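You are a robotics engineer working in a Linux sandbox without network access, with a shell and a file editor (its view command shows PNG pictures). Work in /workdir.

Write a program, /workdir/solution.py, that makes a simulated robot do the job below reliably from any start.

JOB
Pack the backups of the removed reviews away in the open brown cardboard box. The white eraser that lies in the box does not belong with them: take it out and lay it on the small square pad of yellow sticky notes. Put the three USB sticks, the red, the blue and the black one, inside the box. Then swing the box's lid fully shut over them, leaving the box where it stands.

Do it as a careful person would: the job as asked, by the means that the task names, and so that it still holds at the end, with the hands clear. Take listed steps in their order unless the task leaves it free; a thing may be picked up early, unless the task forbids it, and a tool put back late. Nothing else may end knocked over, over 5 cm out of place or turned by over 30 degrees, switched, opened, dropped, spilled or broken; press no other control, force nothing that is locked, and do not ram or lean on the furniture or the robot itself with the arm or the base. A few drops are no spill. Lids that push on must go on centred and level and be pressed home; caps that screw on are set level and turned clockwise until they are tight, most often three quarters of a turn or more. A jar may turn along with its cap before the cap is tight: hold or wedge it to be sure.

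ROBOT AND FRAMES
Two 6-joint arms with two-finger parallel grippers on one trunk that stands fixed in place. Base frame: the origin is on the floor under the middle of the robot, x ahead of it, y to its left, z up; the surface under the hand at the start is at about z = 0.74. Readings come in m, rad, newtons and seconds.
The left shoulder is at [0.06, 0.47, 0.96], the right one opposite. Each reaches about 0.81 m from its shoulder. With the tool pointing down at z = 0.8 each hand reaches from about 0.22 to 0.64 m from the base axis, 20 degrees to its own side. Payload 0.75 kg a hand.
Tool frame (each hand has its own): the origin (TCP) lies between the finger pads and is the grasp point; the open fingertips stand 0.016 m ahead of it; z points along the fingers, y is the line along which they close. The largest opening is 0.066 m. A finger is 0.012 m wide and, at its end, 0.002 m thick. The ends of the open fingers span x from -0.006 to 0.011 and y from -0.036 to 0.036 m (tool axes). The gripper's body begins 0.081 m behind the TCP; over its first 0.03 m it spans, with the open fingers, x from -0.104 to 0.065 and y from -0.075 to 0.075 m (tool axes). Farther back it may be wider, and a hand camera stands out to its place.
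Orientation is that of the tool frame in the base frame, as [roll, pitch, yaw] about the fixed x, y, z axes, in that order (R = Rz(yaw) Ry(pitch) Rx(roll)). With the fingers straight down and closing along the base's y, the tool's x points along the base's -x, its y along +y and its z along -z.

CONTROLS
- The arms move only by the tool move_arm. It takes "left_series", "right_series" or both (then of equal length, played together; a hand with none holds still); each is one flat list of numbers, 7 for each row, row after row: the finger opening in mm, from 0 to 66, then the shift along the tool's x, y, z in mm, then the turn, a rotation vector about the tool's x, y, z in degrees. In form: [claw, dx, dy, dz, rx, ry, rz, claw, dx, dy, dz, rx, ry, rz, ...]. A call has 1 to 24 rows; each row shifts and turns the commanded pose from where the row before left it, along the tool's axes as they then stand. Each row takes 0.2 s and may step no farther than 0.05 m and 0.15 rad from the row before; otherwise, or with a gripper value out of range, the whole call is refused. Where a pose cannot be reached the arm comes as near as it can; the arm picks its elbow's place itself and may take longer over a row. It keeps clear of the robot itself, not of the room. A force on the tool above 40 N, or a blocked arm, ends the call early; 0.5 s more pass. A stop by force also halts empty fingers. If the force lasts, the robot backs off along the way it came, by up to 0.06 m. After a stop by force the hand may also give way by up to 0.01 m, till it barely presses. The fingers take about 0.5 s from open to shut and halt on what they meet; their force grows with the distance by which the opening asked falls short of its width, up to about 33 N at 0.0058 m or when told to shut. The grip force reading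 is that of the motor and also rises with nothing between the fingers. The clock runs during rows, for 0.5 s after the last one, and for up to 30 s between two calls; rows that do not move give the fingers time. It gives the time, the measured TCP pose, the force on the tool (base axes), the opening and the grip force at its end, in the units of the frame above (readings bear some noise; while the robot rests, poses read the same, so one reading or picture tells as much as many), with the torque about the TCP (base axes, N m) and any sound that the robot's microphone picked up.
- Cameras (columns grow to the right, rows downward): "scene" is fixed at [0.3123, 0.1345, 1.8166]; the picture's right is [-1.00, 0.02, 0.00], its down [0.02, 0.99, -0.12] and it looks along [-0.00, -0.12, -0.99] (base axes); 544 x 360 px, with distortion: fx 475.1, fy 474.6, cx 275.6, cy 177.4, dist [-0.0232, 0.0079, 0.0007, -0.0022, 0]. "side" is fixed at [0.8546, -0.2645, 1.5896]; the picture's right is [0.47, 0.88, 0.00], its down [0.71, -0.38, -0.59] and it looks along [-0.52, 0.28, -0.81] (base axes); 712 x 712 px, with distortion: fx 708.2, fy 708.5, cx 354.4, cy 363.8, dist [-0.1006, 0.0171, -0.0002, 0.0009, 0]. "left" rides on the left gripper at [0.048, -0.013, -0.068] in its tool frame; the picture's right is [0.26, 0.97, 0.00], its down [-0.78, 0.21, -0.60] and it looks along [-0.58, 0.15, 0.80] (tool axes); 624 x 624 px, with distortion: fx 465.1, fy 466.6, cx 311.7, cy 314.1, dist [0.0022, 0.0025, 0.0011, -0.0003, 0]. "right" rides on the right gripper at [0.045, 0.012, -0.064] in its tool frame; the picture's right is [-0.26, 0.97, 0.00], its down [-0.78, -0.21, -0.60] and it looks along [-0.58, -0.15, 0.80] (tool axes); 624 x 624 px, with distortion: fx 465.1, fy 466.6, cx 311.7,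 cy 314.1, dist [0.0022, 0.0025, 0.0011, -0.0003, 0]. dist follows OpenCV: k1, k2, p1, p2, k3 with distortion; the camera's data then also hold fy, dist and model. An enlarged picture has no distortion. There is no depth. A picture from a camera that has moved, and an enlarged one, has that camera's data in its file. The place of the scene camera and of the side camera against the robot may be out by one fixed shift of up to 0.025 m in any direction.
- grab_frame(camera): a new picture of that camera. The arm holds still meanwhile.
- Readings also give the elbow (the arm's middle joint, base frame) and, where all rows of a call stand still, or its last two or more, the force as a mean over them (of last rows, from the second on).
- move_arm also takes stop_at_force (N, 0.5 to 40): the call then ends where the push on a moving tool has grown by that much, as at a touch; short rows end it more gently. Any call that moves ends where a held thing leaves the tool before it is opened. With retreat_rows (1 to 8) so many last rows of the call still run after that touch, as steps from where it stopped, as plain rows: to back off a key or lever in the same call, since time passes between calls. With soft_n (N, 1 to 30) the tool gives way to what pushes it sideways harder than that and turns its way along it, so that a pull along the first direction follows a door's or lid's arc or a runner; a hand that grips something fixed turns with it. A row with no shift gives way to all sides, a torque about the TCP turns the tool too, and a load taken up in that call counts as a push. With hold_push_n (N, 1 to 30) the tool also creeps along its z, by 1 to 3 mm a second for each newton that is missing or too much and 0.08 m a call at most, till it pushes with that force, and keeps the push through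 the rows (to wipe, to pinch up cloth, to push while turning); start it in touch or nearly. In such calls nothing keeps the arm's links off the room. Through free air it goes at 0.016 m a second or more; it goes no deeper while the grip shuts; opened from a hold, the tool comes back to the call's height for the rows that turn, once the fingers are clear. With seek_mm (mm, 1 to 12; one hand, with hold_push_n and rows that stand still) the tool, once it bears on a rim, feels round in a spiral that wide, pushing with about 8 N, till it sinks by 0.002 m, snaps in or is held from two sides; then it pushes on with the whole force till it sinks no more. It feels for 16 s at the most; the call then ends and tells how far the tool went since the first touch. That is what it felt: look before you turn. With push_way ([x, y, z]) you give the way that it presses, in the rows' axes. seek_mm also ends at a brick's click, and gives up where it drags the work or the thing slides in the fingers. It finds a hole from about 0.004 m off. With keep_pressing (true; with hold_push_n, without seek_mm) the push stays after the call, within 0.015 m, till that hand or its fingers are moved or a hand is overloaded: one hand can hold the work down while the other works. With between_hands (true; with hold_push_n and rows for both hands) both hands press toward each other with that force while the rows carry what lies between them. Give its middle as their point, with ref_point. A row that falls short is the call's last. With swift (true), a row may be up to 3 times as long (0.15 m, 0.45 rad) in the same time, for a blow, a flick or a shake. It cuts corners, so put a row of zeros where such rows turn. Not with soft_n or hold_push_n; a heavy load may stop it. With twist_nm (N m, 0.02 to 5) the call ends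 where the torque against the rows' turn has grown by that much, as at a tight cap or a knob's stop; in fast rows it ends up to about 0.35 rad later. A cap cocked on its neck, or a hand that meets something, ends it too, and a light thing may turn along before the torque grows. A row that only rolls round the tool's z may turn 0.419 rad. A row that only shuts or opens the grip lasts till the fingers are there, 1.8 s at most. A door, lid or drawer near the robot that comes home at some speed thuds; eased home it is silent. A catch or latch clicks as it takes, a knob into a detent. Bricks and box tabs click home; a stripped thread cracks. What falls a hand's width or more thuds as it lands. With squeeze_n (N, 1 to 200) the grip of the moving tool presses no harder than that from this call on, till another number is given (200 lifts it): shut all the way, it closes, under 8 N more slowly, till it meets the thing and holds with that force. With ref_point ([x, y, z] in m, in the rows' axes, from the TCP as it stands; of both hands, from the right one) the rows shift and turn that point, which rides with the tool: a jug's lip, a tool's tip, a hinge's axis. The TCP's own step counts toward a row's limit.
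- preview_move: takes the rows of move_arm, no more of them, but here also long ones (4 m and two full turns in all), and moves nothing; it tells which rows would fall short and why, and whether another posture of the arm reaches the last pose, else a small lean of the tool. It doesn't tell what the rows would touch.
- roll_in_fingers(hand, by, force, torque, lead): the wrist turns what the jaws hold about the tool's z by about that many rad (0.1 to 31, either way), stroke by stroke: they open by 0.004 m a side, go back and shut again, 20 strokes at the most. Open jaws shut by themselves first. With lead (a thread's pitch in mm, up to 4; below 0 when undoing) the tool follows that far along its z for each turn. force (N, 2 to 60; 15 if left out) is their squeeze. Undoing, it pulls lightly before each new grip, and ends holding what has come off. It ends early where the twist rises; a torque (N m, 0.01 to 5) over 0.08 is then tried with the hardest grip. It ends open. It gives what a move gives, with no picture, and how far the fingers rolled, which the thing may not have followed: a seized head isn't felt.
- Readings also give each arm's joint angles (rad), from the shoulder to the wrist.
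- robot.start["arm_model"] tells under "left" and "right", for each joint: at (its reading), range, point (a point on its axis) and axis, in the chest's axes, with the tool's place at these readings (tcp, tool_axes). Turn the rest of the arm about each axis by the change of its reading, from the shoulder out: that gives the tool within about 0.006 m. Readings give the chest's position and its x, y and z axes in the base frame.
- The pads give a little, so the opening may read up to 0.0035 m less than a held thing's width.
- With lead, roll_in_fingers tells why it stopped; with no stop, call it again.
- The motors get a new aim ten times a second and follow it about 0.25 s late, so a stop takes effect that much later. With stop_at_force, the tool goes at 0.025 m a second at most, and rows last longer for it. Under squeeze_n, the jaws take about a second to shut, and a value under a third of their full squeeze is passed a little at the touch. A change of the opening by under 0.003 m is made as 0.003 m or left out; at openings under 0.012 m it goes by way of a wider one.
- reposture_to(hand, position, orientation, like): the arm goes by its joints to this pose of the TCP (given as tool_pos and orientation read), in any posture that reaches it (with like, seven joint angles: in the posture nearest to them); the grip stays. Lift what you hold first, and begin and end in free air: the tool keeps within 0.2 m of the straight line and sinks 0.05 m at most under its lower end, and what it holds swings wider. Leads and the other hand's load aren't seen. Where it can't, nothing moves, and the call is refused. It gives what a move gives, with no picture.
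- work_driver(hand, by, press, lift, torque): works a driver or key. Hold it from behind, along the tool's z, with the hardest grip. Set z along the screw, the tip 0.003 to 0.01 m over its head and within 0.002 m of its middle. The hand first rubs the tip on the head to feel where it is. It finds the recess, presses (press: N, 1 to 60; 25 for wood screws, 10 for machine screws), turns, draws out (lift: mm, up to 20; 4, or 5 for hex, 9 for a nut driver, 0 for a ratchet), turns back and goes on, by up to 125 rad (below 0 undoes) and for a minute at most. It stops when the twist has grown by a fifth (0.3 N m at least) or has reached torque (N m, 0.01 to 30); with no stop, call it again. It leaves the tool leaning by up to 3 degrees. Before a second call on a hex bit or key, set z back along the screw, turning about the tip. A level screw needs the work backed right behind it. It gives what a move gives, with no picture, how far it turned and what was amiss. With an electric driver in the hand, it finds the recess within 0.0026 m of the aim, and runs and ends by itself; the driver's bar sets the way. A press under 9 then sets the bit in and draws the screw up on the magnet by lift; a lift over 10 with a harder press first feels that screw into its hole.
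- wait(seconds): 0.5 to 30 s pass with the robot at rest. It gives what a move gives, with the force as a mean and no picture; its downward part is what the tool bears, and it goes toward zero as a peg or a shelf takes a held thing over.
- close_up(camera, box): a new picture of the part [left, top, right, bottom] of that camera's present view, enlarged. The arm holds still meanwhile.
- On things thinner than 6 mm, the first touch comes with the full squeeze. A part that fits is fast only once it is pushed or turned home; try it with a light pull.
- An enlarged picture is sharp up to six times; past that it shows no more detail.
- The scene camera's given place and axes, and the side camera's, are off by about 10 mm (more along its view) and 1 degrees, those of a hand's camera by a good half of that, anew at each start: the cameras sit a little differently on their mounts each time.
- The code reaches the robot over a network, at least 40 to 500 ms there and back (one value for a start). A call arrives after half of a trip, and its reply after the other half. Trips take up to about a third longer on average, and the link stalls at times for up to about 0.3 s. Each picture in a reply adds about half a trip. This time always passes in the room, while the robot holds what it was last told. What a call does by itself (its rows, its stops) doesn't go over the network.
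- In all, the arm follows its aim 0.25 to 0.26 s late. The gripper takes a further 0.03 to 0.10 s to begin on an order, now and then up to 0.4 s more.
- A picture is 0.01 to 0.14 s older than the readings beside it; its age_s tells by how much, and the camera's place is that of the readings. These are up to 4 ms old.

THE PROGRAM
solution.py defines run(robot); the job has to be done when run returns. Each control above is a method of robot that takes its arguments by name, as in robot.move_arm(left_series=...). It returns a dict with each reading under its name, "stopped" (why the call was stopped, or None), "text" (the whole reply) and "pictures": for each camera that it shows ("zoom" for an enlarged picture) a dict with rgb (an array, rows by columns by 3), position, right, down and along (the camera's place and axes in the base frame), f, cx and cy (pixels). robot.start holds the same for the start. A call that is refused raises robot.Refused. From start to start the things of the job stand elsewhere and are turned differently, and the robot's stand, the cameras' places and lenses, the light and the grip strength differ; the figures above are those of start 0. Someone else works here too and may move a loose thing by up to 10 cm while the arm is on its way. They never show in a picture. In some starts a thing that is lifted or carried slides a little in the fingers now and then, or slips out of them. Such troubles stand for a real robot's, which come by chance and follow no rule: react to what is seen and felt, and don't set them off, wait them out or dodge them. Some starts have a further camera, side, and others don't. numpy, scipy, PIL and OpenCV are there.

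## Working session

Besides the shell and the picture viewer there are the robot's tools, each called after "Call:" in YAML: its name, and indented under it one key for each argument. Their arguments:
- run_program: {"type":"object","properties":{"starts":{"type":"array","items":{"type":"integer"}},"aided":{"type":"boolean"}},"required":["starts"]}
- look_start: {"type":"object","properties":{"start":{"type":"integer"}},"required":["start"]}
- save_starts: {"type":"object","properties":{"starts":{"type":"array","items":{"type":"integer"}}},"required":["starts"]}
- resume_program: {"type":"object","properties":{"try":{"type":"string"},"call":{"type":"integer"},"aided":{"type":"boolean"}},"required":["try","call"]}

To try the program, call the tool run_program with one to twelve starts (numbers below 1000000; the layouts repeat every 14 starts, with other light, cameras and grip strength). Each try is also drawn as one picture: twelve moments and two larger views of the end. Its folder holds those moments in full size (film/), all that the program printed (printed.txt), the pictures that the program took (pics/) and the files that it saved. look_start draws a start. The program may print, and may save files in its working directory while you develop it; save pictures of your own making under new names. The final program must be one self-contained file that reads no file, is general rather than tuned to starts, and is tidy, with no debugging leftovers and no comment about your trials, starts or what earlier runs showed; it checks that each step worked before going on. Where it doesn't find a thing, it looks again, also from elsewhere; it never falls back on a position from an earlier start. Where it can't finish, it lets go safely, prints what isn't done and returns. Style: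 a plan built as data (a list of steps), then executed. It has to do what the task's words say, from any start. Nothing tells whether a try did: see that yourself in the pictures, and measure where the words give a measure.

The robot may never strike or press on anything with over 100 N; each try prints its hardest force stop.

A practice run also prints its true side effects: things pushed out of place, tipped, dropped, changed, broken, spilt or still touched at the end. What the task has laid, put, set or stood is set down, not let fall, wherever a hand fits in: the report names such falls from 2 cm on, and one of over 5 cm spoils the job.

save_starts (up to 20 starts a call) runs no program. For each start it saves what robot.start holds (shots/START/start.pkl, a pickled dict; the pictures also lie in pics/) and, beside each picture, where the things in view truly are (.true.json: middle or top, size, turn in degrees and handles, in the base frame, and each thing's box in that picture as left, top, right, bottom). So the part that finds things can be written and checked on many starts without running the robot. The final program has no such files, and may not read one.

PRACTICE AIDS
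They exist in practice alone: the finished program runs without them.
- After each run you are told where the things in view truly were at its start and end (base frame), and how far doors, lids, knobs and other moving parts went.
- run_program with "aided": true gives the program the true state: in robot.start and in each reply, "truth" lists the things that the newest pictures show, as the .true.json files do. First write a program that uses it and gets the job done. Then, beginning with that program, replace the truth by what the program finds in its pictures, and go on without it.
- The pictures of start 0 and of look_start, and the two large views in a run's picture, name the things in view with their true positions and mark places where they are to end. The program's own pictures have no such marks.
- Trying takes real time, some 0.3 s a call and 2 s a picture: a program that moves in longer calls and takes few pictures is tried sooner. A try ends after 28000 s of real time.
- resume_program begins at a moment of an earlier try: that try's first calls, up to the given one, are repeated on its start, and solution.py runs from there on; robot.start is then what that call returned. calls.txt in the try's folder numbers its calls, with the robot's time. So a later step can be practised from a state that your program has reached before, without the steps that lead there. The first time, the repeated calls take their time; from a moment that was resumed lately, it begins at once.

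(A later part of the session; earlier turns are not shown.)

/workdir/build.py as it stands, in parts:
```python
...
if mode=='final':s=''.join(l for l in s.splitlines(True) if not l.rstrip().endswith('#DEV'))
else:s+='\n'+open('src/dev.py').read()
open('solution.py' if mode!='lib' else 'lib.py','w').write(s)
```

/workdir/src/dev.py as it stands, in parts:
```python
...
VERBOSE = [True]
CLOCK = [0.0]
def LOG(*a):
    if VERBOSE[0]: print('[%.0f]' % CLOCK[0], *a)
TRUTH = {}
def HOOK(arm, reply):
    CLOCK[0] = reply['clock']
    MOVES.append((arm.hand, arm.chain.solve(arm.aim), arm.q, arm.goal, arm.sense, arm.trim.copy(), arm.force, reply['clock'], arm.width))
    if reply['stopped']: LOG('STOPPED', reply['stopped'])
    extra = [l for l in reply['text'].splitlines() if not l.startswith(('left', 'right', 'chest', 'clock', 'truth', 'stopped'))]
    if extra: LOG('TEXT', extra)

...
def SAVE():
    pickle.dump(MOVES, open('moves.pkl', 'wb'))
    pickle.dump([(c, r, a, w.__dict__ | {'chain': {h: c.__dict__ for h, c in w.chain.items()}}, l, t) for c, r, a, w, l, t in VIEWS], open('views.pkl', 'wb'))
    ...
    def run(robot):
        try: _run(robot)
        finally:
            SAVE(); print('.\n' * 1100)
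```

```bash
cd /workdir && python3 - <<'E'
s=open('src/dev.py').read()
s=s.replace("""    if VERBOSE[0]: print('[%.0f]' % CLOCK[0], *a)""","""    if VERBOSE[0]:
        with open('log.txt', 'a') as f: print('[%.0f]' % CLOCK[0], *a, file=f)""")
s=s.replace("SAVE(); print('.\\n' * 1100)","SAVE()")
s=s.replace("'truth', 'stopped'))]","'truth', 'stopped', 'stops so far'))]")
open('src/dev.py','w').write(s)
E
cat src/50_arm.py src/60_job.py
```

```text
# ---------------------------------------------------------------- moving

FRICTION = np.array([0.003, 0.014, 0.004, 0.003, 0.004, 0.004])    # each joint trails its command by about this
SAG = np.array([0.0, 0.007, 0.0, 0.0, 0.0, 0.0])


class Stopped(Failed):
    """The robot ended a move early."""


class Arm:
    """Drives one arm along paths of joint angles, allowing for the friction and softness of its joints."""

    def __init__(self, robot, world, hand):
        self.robot, self.world, self.hand, self.chain = robot, world, hand, world.chain[hand]
        self.note(robot.start)
        self.aim, self.opening = self.read, 0.066
        self.sense, self.trim = np.zeros(6), np.zeros(6)
        self.goal = self.q

    def note(self, reply):
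        self.read = read_tool(reply, self.hand)
        self.q = self.chain.solve(self.read)
        self.width = reply[self.hand + "_gripper_width"]
        self.force = np.array(reply.get(self.hand + "_mean force", reply[self.hand + "_ft_force"]))

    @property
    def tool(self):
        return self.world.true_tool(self.hand, self.read)

    def command(self, q):
        return self.chain.tool(q + FRICTION * self.sense - SAG + self.trim)

    def play(self, aims, still=0, **options):
        """Sends the commanded poses as rows."""
        aims = list(aims)
        aims += [aims[-1] if aims else self.aim] * still
        for first in range(0, len(aims), 24):
            series = []
            for aim in aims[first:first + 24]:
                step = inverse(self.aim) @ aim
                series += [1000 * self.opening, *(1000 * step[:3, 3]), *np.degrees(rotation_vector(step[:3, :3]))]
                self.aim = aim
            reply = self.robot.move_arm(**{self.hand + "_series": [float(value) for value in series]}, **options)
            self.note(reply)
            HOOK(self, reply)  #DEV
            if reply["stopped"]:
                self.goal, self.aim = self.q, self.command(self.q)
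                raise Stopped(reply["stopped"])

    def follow(self, path, pace=0.04, still=0):
        """Goes through the joint angles in one sweep that eases in and out, at most pace metres a row."""
        path = np.vstack([self.q, path])
        fine = np.vstack([np.linspace(a, b, 25)[1:] for a, b in zip(path, path[1:])])
        aims, before = [self.aim], self.q
        for q in fine:
            self.sense = np.clip(self.sense + (q - before) / 0.002, -1, 1)
            aims.append(self.command(q))
            before = q
        aims = np.array(aims)
        steps = inverse(aims[:-1]) @ aims[1:]
        effort = np.maximum(length(steps[:, :3, 3]) / pace, length(rotation_vector(steps[:, :3, :3])) / min(4 * pace, 0.13))
        effort = np.r_[0, np.cumsum(effort + 1e-9)]
        rows = int(np.ceil(effort[-1] + 1.2 * min(effort[-1] / 2, 1)))
        speed = np.minimum(np.minimum(np.arange(rows) + 1, rows - np.arange(rows)) / 2, 1) if rows > 2 else np.ones(rows)
        places = np.interp(np.cumsum(speed) / speed.sum() * effort[-1], effort, np.arange(len(effort)))
        whole = np.minimum(places.astype(int), len(steps) - 1)
        self.goal = path[-1]
        self.play([between(aims[k], aims[k + 1], place - k) for k, place in zip(whole, places)], still)

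    def miss(self):
        """How far the fingertips and the gripper's body are from where they should be."""
        marks = apply(self.chain.tool(np.stack([self.q, self.goal])), [TIP, (0, 0.07, -0.08), (0, -0.07, -0.08)])
        return marks[0] - marks[1]

    def settle(self, within=0.001):
        """Corrects what is left of the error, in free air."""
        for _ in range(5):
            if length(self.miss()).max() < within:
                break
            error = self.goal - self.q
            agreed = np.sign(error) * self.sense > 0.5
            self.trim += np.clip(error, -0.03, 0.03) * np.where(agreed, 0.9, 0.3)
            self.follow([self.goal], still=1)
        LOG("settle", _, np.round(self.miss()[0] * 1000, 1), np.round(self.trim * 1000))  #DEV

    def line(self, tool, pace=0.02, still=1):
        """Takes the tool straight to a true pose."""
        poses = np.array([between(self.tool, tool, k / 4) for k in range(1, 5)])
        self.follow(self.world.joints(self.hand, poses), pace, still)

    def travel(self, q, room, pace=0.04):
        """Goes round what is in the way to these joint angles."""
        for corner in plan_path(room, self.q, q, max(self.opening, self.width)) if room else [q]:
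            self.follow([corner], pace, corner is q)

    def descend(self, tool):
        """Goes straight down to a true pose in short stages, and no farther if the arm is held back."""
        begin = self.tool
        stages = int(np.ceil(length(tool[:3, 3] - begin[:3, 3]) / 0.028))
        for stage in range(1, stages + 1):
            self.line(between(begin, tool, stage / stages), 0.012, 0)
            if self.miss()[0, 2] > 0.014:
                raise Failed("the hand was held back on its way down")

    def touch_down(self, tool, press=0.001):
        """Goes the last millimetres down till the tool is there or rests on something.  Returns the height left."""
        trim = self.trim.copy()
        self.line(moved(tool, -press * UP), 0.006)
        for _ in range(2):
            short = self.miss()[0, 2]
            LOG("touch", np.round(self.miss()[0] * 1000, 1), self.force)  #DEV
            if short < press + 0.0012:
                break
            self.trim += (self.goal - self.q) * min(1, 0.004 / short)
            self.follow([self.goal], still=1)
            if self.miss()[0, 2] > short - 0.0008:
                break
        LOG("down", np.round(self.miss()[0] * 1000, 1), self.force)  #DEV
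        self.trim = trim
        return self.miss()[0, 2] - press

    def grip(self, opening, rows=3, **options):
        self.opening = opening
        self.play([], rows, **options)



# ---------------------------------------------------------------- the job

SURVEY_ROLLS = np.radians([40, 110, -40, -110])
ANY_LID = np.radians([105, 80, 55, 30, 0])
SHUT = np.radians(2.5)


class Job:
    """The steps of the job.  Each one checks its result and raises Failed if it does not hold."""

    def __init__(self, robot):
        self.robot, self.world = robot, World(robot.start)
        self.arms = {hand: Arm(robot, self.world, hand) for hand in HANDS}
        self.load = {}       # hand: the thing it holds and that thing's pose in the tool frame
        self.way_out = {}    # hand: the pose to go back up to from a tight place
        self.missing = {}    # thing: the point near which it was lost from sight
        self.parked, self.calibrated = set(), set()

    # ------------------------------------------------------------ looking

    def look(self, camera):
        """A new picture, with the robot's own parts and their load masked."""
        world = self.world
        view = View(camera, self.robot.grab_frame(camera=camera)["pictures"][camera], world.cast[camera])
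        SHOW(self, view)  #DEV
        if camera not in HANDS:
            for hand, arm in self.arms.items():
                view.hide(apply(inverse(world.camera(view)), arm_hull(world, hand, arm.q)), 9)
            return view
        width, lens = self.arms[camera].width, inverse(world.mount[camera])
        if camera not in world.mounted and camera not in self.load:
            world.fit_mount(view, width)
        view.hide(apply(inverse(world.mount[camera]), finger_corners(width)), 7)
        if camera in self.load:
            name, grip = self.load[camera]
            grip = fit_grip(view, name, lens, grip)
            self.load[camera] = name, grip
            view.hide(apply(lens @ grip, cuboid(*upright(full_size(name)))), 15)
        return view

    def view_from_above(self, hand, points, distance, roll=None):
        self.go(hand, plan_view(self.world, hand, points, distance, roll))
        return self.look(hand)

    def overview(self):
        """Pictures of the fixed cameras, with both arms out of the way."""
        self.park()
        return [self.look(camera) for camera in self.world.fixed]

    def find_box(self, lids):
        """Finds the box afresh, from the fixed cameras and a hand above it."""
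        world, fixed = self.world, self.overview()
        world.forget("box")
        spots = [spot for spot in map(world.brown_spot, fixed) if spot is not None]
        spots += [np.array([0.42, y, DESK + 0.08]) for y in (0.05, 0.25, -0.2)]
        for spot, roll in itertools.product(spots, (0.7, -0.7)):
            view = self.view_from_above(nearest_hand(spot + 0.08), spot + cuboid([-0.08] * 3, [0.08] * 3), 0.4, roll)
            for state in world.box_guesses([view] + fixed, lids):
                kept = world.copy()
                world.begin("box", state, (0.05, 0.05, 0.15, 0.06 if len(lids) == 1 else 0.2))
                if world.fuse_box(view, 100) and (sum(world.fuse_box(other, 60) for other in fixed) or roll < 0):
                    return fixed
                world.restore(kept)
        raise Failed("the box was not found")

    def calibrate(self, hand):
        """Views the box with the wrist turned several ways, which pins down the arm's errors."""
        if hand in self.calibrated:
            return
        world, agreed = self.world, 0
        for roll in SURVEY_ROLLS:
            view = self.view_from_above(hand, world.corners("box"), 0.36, roll)
            agreed += world.fuse_box(view, 90)
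        if agreed < 2 or hand not in world.mounted:
            world.forget("box")
            raise Failed(f"the {hand} hand's pictures do not agree with the box")
        self.calibrated.add(hand)

    def check_box(self, view, lid_play=0.02):
        """Takes the box in again, allowing for a nudge.  Raises Failed if the picture shows it elsewhere."""
        self.world.loosen("box", (0.002, 0.002, 0.02, lid_play))
        fused, misfit = self.world.fuse_box(view), self.world.box_misfit(view)
        LOG("check box", view.camera, fused, "misfit %.3f" % misfit)  #DEV
        if misfit > (0.25 if fused else 0.12):
            raise BoxMoved("the box or its lid is not where it was")
        return fused

    def confirm(self, view, name):
        """Finds a thing anew in a picture.  Returns how far it lies from where it was, or None if it is not seen."""
        world, before = self.world, self.world[name]
        kept = world.copy()
        world.loosen(name, (0.004, 0.004, 0.06, 0))
        if not world.fuse(view, name, span=20):
            world.restore(kept)
            if not world.spot(view, name, before):
                return None
        return length(world[name][:2] - before[:2])

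    def lose(self, name, point=None):
        self.missing[name] = self.world[name] if point is None else point
        self.world.forget(name)

    def locate(self, name):
        """Unless its place is known, looks for a thing: where it was lost, over the whole desk, then part by part."""
        world, last = self.world, self.missing.get(name)
        if "box" not in world:
            self.find_box(ANY_LID)
        if name in world:
            return
        for view in self.overview():
            if view.camera == "scene":
                self.check_box(view)
            if world.spot(view, name, last):
                return
        places = list(apply(world.frame("box"), [(0, 0, 0), (0, 0.19, 0), (0, -0.14, 0), (0.16, 0, 0), (-0.16, 0, 0)]))
        places += [np.array([x, y, DESK]) for x in (0.34, 0.54) for y in (0.22, -0.18, 0.42, -0.38)]
        if last is not None:
            places = sorted(places + [np.r_[last[:2], DESK]], key=lambda place: length(place[:2] - last[:2]))
        for place in places:
            hand = nearest_hand(place + 0.08)
            self.calibrate(hand)
            if world.spot(self.view_from_above(hand, place + cuboid((-0.08, -0.08, 0), (0.08, 0.08, 0.01)), 0.33), name, last):
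                return
        raise Failed(f"the {name} was not found")

    def lies_on(self, name, target):
        if target == "box":
            return self.world.in_box(self.world[name], 0.005)
        return length(self.world[name][:2] - self.world[target][:2]) < 0.012

    # ------------------------------------------------------------ moving

    def travel(self, hand, q):
        room = Room(self.world, hand, *self.load.get(hand, ())) if "box" in self.world else None
        self.arms[hand].travel(q, room)

    def go(self, hand, q):
        """Takes a hand to these joint angles, once the other one is out of the way."""
        self.park([other_hand(hand)])
        self.parked.discard(hand)
        self.travel(hand, q)

    def park(self, hands=HANDS):
        for hand in hands:
            if hand not in self.parked:
                side = np.sign(self.world.chain[hand].shoulder[1])
                self.travel(hand, self.world.joints(hand, pose((0.27, 0.47 * side, 1.08), pointing_down(0.0))))
                self.parked.add(hand)

    def come_up(self, hand):
        """Leaves a tight place by the way the hand came in."""
        if hand in self.way_out:
            self.arms[hand].line(self.way_out[hand], 0.015)
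            del self.way_out[hand]

    def pick(self, hand, name, grasp):
        """Comes down on a thing in stages, looking again at each, then grips and lifts it."""
        world, arm = self.world, self.arms[hand]
        arm.opening = grasp.opening
        self.go(hand, world.joints(hand, grasp.above(grasp.rise)))
        for height in (0.03, SIZE[name][2] + 0.003):
            view = self.look(hand)
            if hand not in self.way_out:
                self.check_box(view)
            strayed = self.confirm(view, name)
            LOG("strayed", strayed)  #DEV
            if strayed is None:
                self.lose(name)
                raise Failed(f"the {name} is not under the hand")
            if strayed > 0.015:
                raise Failed(f"the {name} lies {strayed:.2f} m from where it was")
            grasp = Grasp(world, hand, name, grasp.pitch, grasp)
            arm.opening = grasp.opening
            if hand not in self.way_out:
                arm.line(grasp.above(grasp.rise))
                arm.settle(0.003)
            self.way_out[hand] = grasp.above(grasp.rise)
            arm.descend(grasp.above(height))
            arm.settle()
        if arm.touch_down(grasp.tool) > 0.7 * SIZE[name][2]:
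            raise Failed(f"the fingers were stopped above the {name}")
        arm.grip(0.0)
        LOG("gripped", arm.width)  #DEV
        if not SIZE[name][2] - 0.003 < arm.width < SIZE[name][1] + 0.003:
            width = arm.width
            arm.grip(max(grasp.opening, width + 0.006))
            raise Failed(f"the fingers closed to {1000 * width:.0f} mm on the {name}")
        self.load[hand] = name, grasp.grip
        self.come_up(hand)
        self.check_hold(hand)
        self.look(hand)

    def check_hold(self, hand):
        """Raises Failed, and notes where it went, if the fingers have lost their load."""
        arm = self.arms[hand]
        if hand in self.load and arm.width < 0.005:
            name, _ = self.load.pop(hand)
            self.lose(name, arm.tool[:3, 3])
            raise Failed(f"the {name} slipped out of the fingers")

    def place(self, hand, target):
        """Carries the held thing over, looks at the target again, sets the thing down and looks where it lies."""
        world, arm, (name, grip) = self.world, self.arms[hand], self.load[hand]
        down = SetDown(world, hand, name, target, grip)
        LOG("down", down.p, down.gaps)  #DEV
        self.go(hand, world.joints(hand, down.above(down.rise)))
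        self.check_hold(hand)
        view = self.look(hand)
        self.check_box(view)
        strayed = self.confirm(view, target) if target == "pad" else 0
        if strayed is None:
            self.lose(target)
        if strayed is None or strayed > 0.02:
            raise Failed(f"the {target} is not where it was")
        grip = self.load[hand][1]
        down = SetDown(world, hand, name, target, grip, down.p)
        arm.line(down.above(down.rise))
        arm.settle(0.003)
        self.way_out[hand] = down.above(down.rise)
        arm.descend(down.above(0.016))
        arm.settle(0.0015)
        if arm.touch_down(down.tool) > 0.015:
            raise Failed(f"the {name} was stopped above the {target}")
        self.check_hold(hand)
        del self.load[hand]
        arm.grip(max(down.opening, arm.width + 0.007))
        world.lay(name, arm.tool @ grip)
        self.come_up(hand)
        arm.grip(0.04, 1)
        view = self.look(hand)
        self.check_box(view)
        strayed = self.confirm(view, name)
        LOG("laid", strayed)  #DEV
        if strayed is None:
            self.lose(name)
        if target == "pad":
            self.confirm(view, target)

    def recover(self):
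        """After a failure: notes a lost load and brings the hands up into free air."""
        for hand, arm in self.arms.items():
            with contextlib.suppress(Failed, self.robot.Refused):
                arm.play([], 2)
                self.check_hold(hand)
            with contextlib.suppress(Failed, self.robot.Refused):
                self.come_up(hand)

    def let_go(self):
        """Gives up: lays down what a hand still holds and takes the hands away."""
        for hand in list(self.load):
            with contextlib.suppress(Failed, self.robot.Refused):
                self.place(hand, "desk")
        self.recover()
        with contextlib.suppress(Failed, self.robot.Refused):
            self.park()

    # ------------------------------------------------------------ steps

    def survey(self):
        """Finds the box and the things, and the left arm's errors."""
        fixed = self.find_box([LID_OPEN])
        self.calibrate("left")
        for view, name in itertools.product(fixed, ("pad", "eraser") + STICKS):
            if name not in self.world:
                self.world.spot(view, name, self.world["box"] if name == "eraser" else None)
        REPORT(self)  #DEV

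    def put(self, name, target):
        """Lays a thing on the pad or in the box, by way of the desk if no one hand reaches both."""
        world, hands = self.world, HANDS
        for _ in range(4):
            self.locate(target)
            if self.load:
                hand, place = next(iter(self.load)), self.bound_for
            else:
                self.locate(name)
                if self.lies_on(name, target):
                    return
                hand, grasp, place = plan_route(world, name, target, hands)
                if hand not in self.calibrated:
                    self.calibrate(hand)
                    grasp = Grasp(world, hand, name, grasp.pitch, grasp)
                LOG("put", name, hand, place, grasp.p, grasp.gaps)  #DEV
                self.bound_for = place
                self.pick(hand, name, grasp)
            self.place(hand, place)
            hands = HANDS if place == target else (other_hand(hand),)
        raise Failed(f"the {name} does not stay where it is laid")

    def inspect(self, goals):
        """Looks again at things that were put away, and puts right any that is no longer in its place."""
        for name, target in goals:
            self.locate(target)
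        for target in {target for _, target in goals}:
            hand = nearest_hand(self.world[target] + 0.08)
            self.calibrate(hand)
            view = self.view_from_above(hand, self.world.corners(target)[:8], 0.3)
            self.check_box(view)
            for name in [target] * (target != "box") + [name for name, place in goals if place == target]:
                if name in self.world and self.confirm(view, name) is None:
                    self.lose(name)
        for name, target in goals:
            self.put(name, target)

    def shut(self):
        """Pushes the lid over from behind, eases it home and looks whether it is shut."""
        world = self.world
        for press in (0.003, 0.008, 0.014):
            self.locate("box")
            sweep = min((LidSweep(world, hand) for hand in HANDS), key=lambda sweep: sweep.cost + 3 * (sweep.hand not in self.calibrated))
            hand, arm = sweep.hand, self.arms[sweep.hand]
            if hand not in self.calibrated:
                self.calibrate(hand)
                sweep = LidSweep(world, hand)
            LOG("lid", hand, sweep.cost, sweep.p)  #DEV
            arm.opening = 0.0
            self.go(hand, sweep.behind)
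            self.check_box(self.look(hand))
            arm.settle(0.003)
            self.way_out[hand] = world.links(hand, sweep.above)[2]
            world.set_lid(0.0)
            arm.follow(sweep.arc[:-1], 0.012)
            arm.follow(sweep.arc[-1:], 0.002)
            arm.touch_down(world.links(hand, sweep.arc[-1])[2], press)
            self.come_up(hand)
            arm.opening = 0.066
            if self.measure_lid(hand) < SHUT:
                return
        raise Failed(f"the lid stands {np.degrees(world['box'][3]):.0f} degrees open")

    def measure_lid(self, hand):
        world = self.world
        world.loosen("box", (0.003, 0.003, 0.03, 0.1))
        for roll in (0.7, -0.7):
            fused = world.fuse_box(self.view_from_above(hand, world.corners("box"), 0.3, roll), 40)
            LOG("lid", fused, np.degrees(world["box"][3]), np.degrees(np.sqrt(np.diag(world.cov)[world.slots["box"]][3])))  #DEV
        return world["box"][3]


class BoxMoved(Failed):
    """The box has to be found afresh."""


PACKED = tuple((name, "box") for name in STICKS)
PLAN = [
    ("find the box and the things", Job.survey, ()),
    ("lay the eraser on the pad", Job.put, ("eraser", "pad")),
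    ("put the red stick in the box", Job.put, ("red stick", "box")),
    ("put the blue stick in the box", Job.put, ("blue stick", "box")),
    ("put the black stick in the box", Job.put, ("black stick", "box")),
    ("see that the three sticks are in the box", Job.inspect, (PACKED,)),
    ("shut the lid", Job.shut, ()),
    ("see that the eraser is on the pad", Job.inspect, ((("eraser", "pad"),),)),
    ("take the hands clear", Job.park, ()),
]
ATTEMPTS = 7


def run(robot):
    job = Job(robot)
    for index, (text, step, arguments) in enumerate(PLAN):
        LOG("=====", text)  #DEV
        for _ in range(ATTEMPTS):
            try:
                step(job, *arguments)
                break
            except (Failed, robot.Refused) as problem:
                print(f"{text}: {problem}")
                job.recover()
                if isinstance(problem, BoxMoved):
                    job.park()
                    job.world.forget("box")
        else:
            job.let_go()
            print("Not done: " + "; ".join(text for text, _, _ in PLAN[index:]))
            return
    print("Done: the eraser is on the pad, the sticks are in the box and the lid is shut.")
```

```bash
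cd /workdir && grep -v '^\.$' runs/011_start22/printed.txt | grep -v 'stops so far' | cut -c1-200 | head -n 190 | tail -n 120
```

```text
[93] fuse left red stick 53 62 2.2
[93] strayed 0.0004970794902016039
[99] settle 4 [ 1.9 -0.4  1.4] [ -2. -11.   4.   2.  -1.  -1.]
[101] touch [ 3.  -0.2  5.1] [-12.3   3.1   4.1]
[102] touch [ 0.8 -1.1  3.5] [-6.6  1.8  3. ]
[103] down [ 0.5 -0.9  2. ] [-11.5   1.8   9.5]
[105] gripped 0.0171
[107] grip red stick 41 47 2.8 [ 0.0003  0.0001  0.0023 -0.0205 -0.0535  0.0056]
[107] down [-0.0269  0.0013 -1.5604 -0.0094 -0.0156 -0.0001  0.0004  0.    ] [0.0188 0.024  0.0705 0.094 ]
[107] path 4 short 0.0000 trials 91
[116] grip red stick 39 50 3.1 [ 0.     -0.      0.0016 -0.0214 -0.1089  0.0069]
[116] fuse left box 35 35 0.1
[116] check box left True misfit 0.000
[118] settle 0 [0.7 1.5 0.5] [ -2. -11.   4.   2.  -1.  -1.]
[126] settle 4 [-0.1  0.8 -1.2] [ -2.  -8.   3. -13.  -4.   4.]
[128] touch [ 1.2 -1.4  3.7] [-4.9  3.9  5.8]
[129] touch [ 1.6 -0.6  1.5] [ 1.2 -3.6  5. ]
[129] down [ 1.6 -0.6  1.5] [ 1.2 -3.6  5. ]
[134] fuse left box 57 58 0.1
[134] check box left True misfit 0.013
[134] fuse left red stick 31 62 0.6
[134] laid 0.0008660829176104842
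[134] ===== put the blue stick in the box
[134] route right 1.3 11.8 [0.0992 0.1509 0.0355 0.1044] [0.0033 0.0196 0.0573 0.022 ]
[134] route left 23.5 4.4 [0.0588 0.1194 0.0332 0.0973] [0.0117 0.022  0.0657 0.0161]
[134] relay right 0.7 2.8 2.9 [ 0.355  -0.0656  1.9826  0.    ]
[134] path 2 short 0.0000 trials 0
[152] path 2 short 0.0000 trials 0
[156] mount right 120 [ 0.003   0.0014 -0.008  -0.0015 -0.0043  0.0021]
[156] fuse right box 111 123 1.7
[156] path 2 short 0.0000 trials 0
[160] fuse right box 126 133 0.2
[160] path 2 short 0.0000 trials 0
[165] fuse right box 117 122 0.6
[165] path 2 short 0.0000 trials 0
[168] fuse right box 109 112 1.8
[168] put blue stick right desk [ 0.2055 -0.     -0.     -0.     -0.0854  0.0005  0.03   -0.0001 -0.    ] [0.0981 0.1307 0.0632 0.0939]
[168] path 2 short 0.0000 trials 0
[175] fuse right box 0 0 0.0
[175] check box right False misfit 0.000
[175] fuse right blue stick 53 62 2.0
[175] strayed 0.00339172170951097
[176] settle 0 [-0.1  1.2  2.4] [0. 0. 0. 0. 0. 0.]
[184] settle 4 [-3.4 -2.  -2.6] [  1.  -0.  13. -10.  -3.   4.]
[184] fuse right blue stick 54 63 1.5
[184] strayed 0.001155180592401749
[191] settle 4 [ 0.5 -0.4 -0.5] [-2.  0.  6. -9. -3.  1.]
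[193] touch [2.7 1.5 6. ] [ 2.7  2.5 15.3]
[194] down [2.7 1.4 6.1] [-6.  -8.2 16.4]
[195] gripped 0.0171
[198] grip blue stick 37 48 4.6 [ 0.0022 -0.0005  0.0037  0.0062 -0.0393 -0.0114]
[198] down [-0.085  -0.0663  1.9698 -0.0194 -0.0122 -0.0001  0.      0.    ] [0.0317 0.0705 0.0687 0.0705]
[198] path 3 short 0.0000 trials 91
[204] grip blue stick 37 48 0.0 [-0.      0.     -0.     -0.0013 -0.0089 -0.0008]
[204] fuse right box 15 14 0.3
[204] check box right True misfit 0.001
[205] settle 0 [ 0.2 -2.8 -0.8] [-2.  0.  6. -9. -3.  1.]
[209] settle 1 [ 0.3  0.3 -0.1] [-1.  2.  6. -6. -2.  3.]
[211] touch [0.5 2.  2.7] [-6.6 -9.6  7.2]
[212] down [0.6 2.2 2.7] [-3.4 -2.9 10.1]
[216] fuse right box 38 39 1.4
[216] check box right True misfit 0.000
[216] fuse right blue stick 50 59 2.4
[216] laid 0.0015688193601622366
[216] route left 1.6 1.9 [0.0248 0.0662 0.0676 0.0532] [0.0206 0.0218 0.0713 0.0159]
[216] put blue stick left box [-0.5853 -0.0016  0.     -0.1488  0.0878  0.0086  0.03    0.0001  0.0025] [0.0248 0.0662 0.0676 0.0532]
[216] path 2 short 0.0000 trials 0
[223] path 2 short 0.0000 trials 0
[228] fuse left box 35 28 1.0
[228] check box left True misfit 0.000
[228] fuse left blue stick 54 63 0.4
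[228] strayed 0.00064252410577901
[230] settle 0 [ 0.8 -1.3  0.1] [ -2.  -8.   3. -13.  -4.   4.]
[237] settle 4 [ 1.6 -0.8  3.2] [ -0. -13.   4. -14.  -5.   6.]
[237] fuse left blue stick 57 66 0.2
[237] strayed 0.0003756683195789915
[244] settle 4 [-0.1  1.2  0.1] [ -2. -23.  12. -16.  -5.   2.]
[246] touch [ 1.3 -1.2  7. ] [-14.   25.5   4.6]
[247] touch [ 2.  -2.4  6. ] [-2.3  5.1  4.5]
[248] down [ 0.2 -1.3  3.2] [-8.4 18.   4. ]
[249] gripped 0.0171
[252] grip blue stick 33 44 2.4 [-0.0008  0.0001  0.0021 -0.0107 -0.0678 -0.014 ]
[252] down [ 0.0167  0.0022 -1.4545  0.0164  0.0128 -0.0002  0.0001  0.    ] [0.0192 0.0228 0.0732 0.0164]
[252] path 4 short 0.0000 trials 91
[264] grip blue stick 36 45 0.4 [-0.0007  0.0002  0.0007 -0.0028  0.0111 -0.0063]
[264] fuse left box 29 30 0.7
[264] check box left True misfit 0.054
[266] settle 0 [-2.1  1.  -1.3] [ -2. -23.  12. -16.  -5.   2.]
[274] settle 4 [ 0.5 -0.2 -0.5] [ -2.   3.   4. -10.  -5.   4.]
[276] touch [1.1 1.8 0.2] [-0.7  2.1  7.6]
[276] down [1.1 1.8 0.2] [-0.7  2.1  7.6]
[281] fuse left box 46 47 0.4
[281] check box left True misfit 0.083
[281] fuse left blue stick 54 63 0.2
[281] laid 0.0020506253387636217
[281] ===== put the black stick in the box
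[281] route right 2.3 11.1 [0.0236 0.0196 0.0655 0.1062] [0.0085 0.0179 0.0625 0.0073]
[281] route left 20.6 5.7 [0.0057 0.0124 0.0413 0.0942] [0.0105 0.0145 0.0699 0.0073]
[281] relay right 2.1 2.7 5.6 [ 0.355  -0.0642 -1.0561  0.    ]
[281] put black stick right desk [ 0.9065  0.0036  0.     -0.0353  0.1781  0.03    0.03   -0.001  -0.0025] [0.0241 0.0206 0.0648 0.106 ]
[281] path 3 short 0.0000 trials 91
[301] path 2 short 0.0000 trials 0
[305] fuse right box 10 11 2.1
[305] check box right False misfit 0.083
[305] fuse right black stick 50 56 0.6
[305] strayed 0.0026637494133973376
[306] settle 0 [ 1.4  1.  -0.6] [-1.  2.  6. -6. -2.  3.]
[314] settle 4 [-0.7 -1.6 -1.8] [ -1. -22.   8.  -8.  -4.   4.]
[314] fuse right black stick 52 56 0.7
[314] strayed 0.0007716334076911862
[319] settle 3 [-0.2  0.2 -0.2] [  1.  -9.  13. -10.  -6.   5.]
[320] touch [0.7 1.  7.3] [-27.7 -25.5  13.1]
[321] down [1.  1.1 7.3] [ 0.  -1.7 16.1]
[322] STOPPED stopped in row 1 (right hand): the force on the tool passed its limit at 40 N (the readings are from after the stop); the commanded pose is now the measured one
put the black stick in the box: stopped in row 1 (right hand): the force on the tool passed its limit at 40 N (the readings are from after the stop); the commanded pose is now the measured one
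[327] route right 2.5 11.1 [0.022  0.0189 0.0638 0.1036] [0.0091 0.0186 0.0637 0.0072]
[327] route left 20.9 3.5 [0.0029 0.0091 0.0425 0.0904] [0.0126 0.0361 0.0666 0.0046]
[327] relay right 2.4 2.7 5.5 [ 0.355  -0.0644 -1.0644  0.    ]
[327] put black stick right desk [ 0.3844  0.004   0.0001 -0.0308  0.191   0.0382  0.03   -0.0008 -0.0039] [0.022  0.019  0.0637 0.1034]
[327] path 2 short 0.0000 trials 0
```

```bash
cd /workdir && ls runs/011_start22 runs/011_start22/film | head -40; grep -v '^\.$' runs/011_start22/printed.txt | grep -v 'stops so far' | cut -c1-200 | sed -n '191,235p'; cat src/10_core.py
```

```text
runs/011_start22:
calls.txt
film
film.png
moves.pkl
pics
printed.txt
solution.py
views.pkl

runs/011_start22/film:
00_0s.png
01_20s.png
02_45s.png
03_73s.png
04_96s.png
05_124s.png
06_168s.png
07_209s.png
08_262s.png
09_358s.png
10_452s.png
11_534s.png
[340] fuse right box 13 14 1.9
[340] check box right False misfit 0.093
[340] fuse right black stick 0 38 0.0
[340] fuse right black stick 37 49 0.5
[340] strayed 0.01622012666020766
put the black stick in the box: the black stick lies 0.02 m from where it was
[342] route right 2.7 16.9 [0.0357 0.0172 0.0561 0.1152] [ 0.0022  0.0365  0.0562 -0.0033]
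[342] route left 30.8 6.4 [0.0063 0.0062 0.03   0.0961] [0.0111 0.014  0.0631 0.0068]
[342] relay right 2.7 2.7 5.6 [ 0.355  -0.0642 -1.0564  0.    ]
[342] put black stick right desk [ 0.8315  0.0054  0.     -0.0157  0.2545  0.0254  0.03   -0.0016 -0.0007] [0.0358 0.0173 0.0559 0.1151]
[342] path 2 short 0.0000 trials 0
[356] fuse right box 0 16 0.0
[356] check box right False misfit 0.050
[356] fuse right black stick 34 54 1.3
[356] strayed 0.006781855181755516
[359] settle 2 [ 0.4 -0.4  0.3] [  1.  -1.  29.  -8. -21.  -4.]
[366] settle 4 [-1.8 -0.4 -1.8] [ -0.  -2.  10.  -9. -17.  -1.]
[366] fuse right black stick 36 54 0.0
[366] strayed 0.0004296403031241157
[373] settle 4 [-2.  -1.  -1.5] [ -1.   1.  23.  -7. -24.  -5.]
[375] STOPPED stopped in row 5 (right hand): the force on the tool passed its limit at 40 N (the readings are from after the stop); the commanded pose is now the measured one
put the black stick in the box: stopped in row 5 (right hand): the force on the tool passed its limit at 40 N (the readings are from after the stop); the commanded pose is now the measured one
[379] route right 2.3 11.4 [0.0355 0.0182 0.0613 0.1206] [0.0087 0.0195 0.0627 0.0075]
[379] route left 30.3 6.3 [0.0067 0.0061 0.0288 0.0958] [0.0117 0.0186 0.0597 0.0032]
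[379] relay right 2.2 2.7 5.5 [ 0.355  -0.0644 -1.0756  0.    ]
[379] put black stick right desk [ 0.7339  0.0045  0.     -0.0074  0.2196  0.0201  0.03   -0.0012 -0.0007] [0.0361 0.0189 0.0601 0.1205]
[379] path 2 short 0.0000 trials 0
[392] fuse right box 0 0 0.0
[392] check box right False misfit 0.000
[392] fuse right black stick 34 54 0.5
[392] strayed 0.00020412792708015865
[395] settle 1 [-1.   0.1 -2. ] [ -1.  10.  27.  -7. -26.  -7.]
[402] settle 4 [1.3 1.4 1.3] [ -1.  10.  20.  -3. -32.  -9.]
[402] fuse right black stick 35 54 0.9
[402] strayed 0.0007201857503352036
[409] settle 4 [-0.7 -0.9 -0.7] [ -1.  12.  18.  -5. -26. -10.]
[411] touch [2.7 1.5 8.5] [-26.6 -23.3  10.2]
[412] down [2.9 1.4 8.4] [11.1  6.4 17.7]
put the black stick in the box: the fingers were stopped above the black stick
[416] route right 2.2 11.5 [0.0357 0.0187 0.0609 1.    ] [0.0085 0.0191 0.0625 0.0073]
[416] route left 30.1 6.3 [0.0069 0.0066 0.0284 0.0959] [0.012  0.0177 0.06   0.0034]
[416] relay right 2.1 2.7 5.5 [ 0.355  -0.0644 -1.0762  0.    ]
[416] put black stick right desk [ 0.1037  0.0042 -0.     -0.0072  0.2222  0.0197  0.03   -0.0013 -0.0006] [0.0363 0.0193 0.0596 0.1207]
[416] path 2 short 0.0000 trials 0
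[429] fuse right box 0 0 0.0
"""Clear the eraser out of the cardboard box, pack the three USB sticks and shut the lid.

The outlines of the box and the small things are fitted in the pictures.  One filter
keeps their places together with the errors of the arms and the cameras, so every
picture also calibrates the robot.  Grips, set-downs and paths are chosen by their
clearance, and the job itself is the list of steps in PLAN at the end of the file.
"""
import contextlib
import copy
import itertools

import cv2
import numpy as np
from scipy.spatial.transform import Rotation

# ---------------------------------------------------------------- sizes (m, rad)

DESK = 0.74
HANDS = ("left", "right")
STICKS = ("red stick", "blue stick", "black stick")
SIZE = {"eraser": (0.062, 0.022, 0.012), "pad": (0.076, 0.076, 0.010), "box": (0.172, 0.130, 0.074),
        **{name: (0.044, 0.018, 0.009) for name in STICKS}}
PLUG = 0.014                              # a stick's plug stands out this far from its coloured body
WALL, FLOOR = 0.003, 0.004                # thickness of the box's walls and floor
HINGE = np.array([0.0, 0.0665, 0.077])    # in the box's frame, whose x runs along the hinge
LID = ((-0.086, -0.134, -0.002), (0.086, 0.0, 0.0))         # corners, in the frame of the hinge
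FLAP = ((-0.0763, -0.132, -0.019), (0.0763, -0.130, 0.0))
LID_OPEN = np.radians(105)
TIP = np.array([0.004, 0.0, 0.016])       # midway between the fingertips, in the tool frame
UP = np.array([0.0, 0.0, 1.0])


class Failed(Exception):
    """A step did not work; the text says what was seen or felt."""


# ---------------------------------------------------------------- geometry

def turn(vector):
    """Rotation matrices for rotation vectors."""
    vector = np.asarray(vector, float)
    return cv2.Rodrigues(vector)[0] if vector.ndim == 1 else Rotation.from_rotvec(vector).as_matrix()


def about(axis, angle):
    """Rotation matrices about the coordinate axis 0, 1 or 2."""
    matrix = np.zeros(np.shape(angle) + (3, 3))
    i, j = (axis + 1) % 3, (axis + 2) % 3
    matrix[..., axis, axis] = 1
    matrix[..., i, i] = matrix[..., j, j] = np.cos(angle)
    matrix[..., j, i] = np.sin(angle)
    matrix[..., i, j] = -np.sin(angle)
    return matrix


def pose(position=(0, 0, 0), rotation=np.eye(3)):
    """4 x 4 poses from positions and rotation matrices."""
    position = np.asarray(position, float)
    out = np.zeros(np.broadcast_shapes(position.shape[:-1], rotation.shape[:-2]) + (4, 4))
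    out[..., :3, :3], out[..., :3, 3], out[..., 3, 3] = rotation, position, 1
    return out


def shift(six):
    """The pose for a shift and a rotation vector."""
    return pose(six[:3], turn(six[3:]))


def moved(frame, offset):
    """The poses, shifted along the base's axes."""
    return pose(frame[..., :3, 3] + offset, frame[..., :3, :3])


def inverse(frame):
    back = np.swapaxes(frame[..., :3, :3], -1, -2)
    return pose(-(back @ frame[..., :3, 3:])[..., 0], back)


def apply(frame, points):
    return np.asarray(points) @ np.swapaxes(frame[..., :3, :3], -1, -2) + frame[..., None, :3, 3]


def length(vectors):
    return np.linalg.norm(vectors, axis=-1)


def rotation_vector(matrix):
    return Rotation.from_matrix(matrix).as_rotvec()


def between(one, other, share):
    """The pose that share of the way from one pose to the other."""
    step = inverse(one) @ other
    return one @ shift(np.r_[step[:3, 3], rotation_vector(step[:3, :3])] * share)


def wrap(angle, period=2 * np.pi):
    return (angle + period / 2) % period - period / 2


def cuboid(low, high):
    return np.array(list(itertools.product(*zip(low, high))), float)


def upright(size):
    """The lowest and highest corner of a cuboid that stands on its frame's origin."""
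    return (-size[0] / 2, -size[1] / 2, 0.0), (size[0] / 2, size[1] / 2, size[2])


def lid_frame(angle):
    """The hinge's frame in that of the box, with the lid so far open."""
    return pose(HINGE, about(0, -np.asarray(angle)))


def finger_corners(opening):
    """The eight corners of the tapering end of each finger, in the tool frame."""
    one = np.vstack([cuboid((-0.0012, 0.0002), (0.0088, 0.0017)), cuboid((-0.0212, 0.006), (0.020, 0.026))])
    one = np.c_[one + (0, opening / 2), np.repeat([TIP[2], -0.04], 4)]
    return np.vstack([one, one * (1, -1, 1)])


class Chain:
    """Kinematics of one arm, in closed form.  Angles count about the base's own senses."""

    def __init__(self, start, hand):
        model = start["arm_model"][hand]
        points = np.array(model["point"])
        upper, fore = points[3] - points[1], points[5] - points[3]
        self.shoulder = points[1] + start["chest position"]
        self.upper, self.fore, self.palm = length(upper), length(fore), length(model["tcp"] - points[5])
        self.reach = self.upper + self.fore
        crank = np.arccos(upper[2] / self.upper) - model["at"][1]
        limits = np.delete(model["range"], 2, axis=0) + np.array([0, crank, -crank, 0, 0, 0])[:, None]
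        spare = np.array([0.2, 0.05, 0.1, 0.2, 0.1, 0.15])
        self.low, self.high = limits[:, 0] + spare, limits[:, 1] - spare

    def wrist(self, tool):
        """From the shoulder to the wrist."""
        return tool[..., :3, 3] - self.palm * tool[..., :3, 2] - self.shoulder

    def solve(self, tool):
        """Joint angles for tool poses, elbow up."""
        wrist = self.wrist(tool)
        span = np.clip(length(wrist), 0.05, self.reach - 1e-5)
        azimuth = np.arctan2(wrist[..., 1], wrist[..., 0])
        slope = np.arctan2(length(wrist[..., :2]), wrist[..., 2])
        rise = np.arccos((self.upper ** 2 + span ** 2 - self.fore ** 2) / (2 * self.upper * span))
        drop = np.arccos((self.fore ** 2 + span ** 2 - self.upper ** 2) / (2 * self.fore * span))
        m = np.swapaxes(about(2, azimuth) @ about(1, slope + drop), -1, -2) @ tool[..., :3, :3]
        return np.stack([azimuth, slope - rise, rise + drop, np.arctan2(m[..., 1, 2], m[..., 0, 2]),
                         np.arccos(np.clip(m[..., 2, 2], -1, 1)), np.arctan2(m[..., 2, 1], -m[..., 2, 0])], -1)

    def links(self, q):
        """Poses of the forearm and the wrist link, both at the wrist's middle, and of the tool."""
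        upper = about(2, q[..., 0]) @ about(1, q[..., 1])
        fore = upper @ about(1, q[..., 2]) @ about(2, q[..., 3])
        palm = fore @ about(1, q[..., 4])
        wrist = self.shoulder + self.upper * upper[..., 2] + self.fore * fore[..., 2]
        return pose(wrist, fore), pose(wrist, palm), pose(wrist + self.palm * palm[..., 2], palm @ about(2, q[..., 5]))

    def tool(self, q):
        return self.links(q)[2]

    def strain(self, q):
        """How far the angles lie outside the range in which the arm works well; 0 inside it."""
        low = np.maximum(self.low, (-1.9, -1.0, 0.30, -1.5, 0.35, -np.pi))
        high = np.minimum(self.high, (1.9, np.pi, 2.6, 1.5, np.pi, np.pi))
        return (np.maximum(low - q, 0) + np.maximum(q - high, 0)).sum(-1)
```

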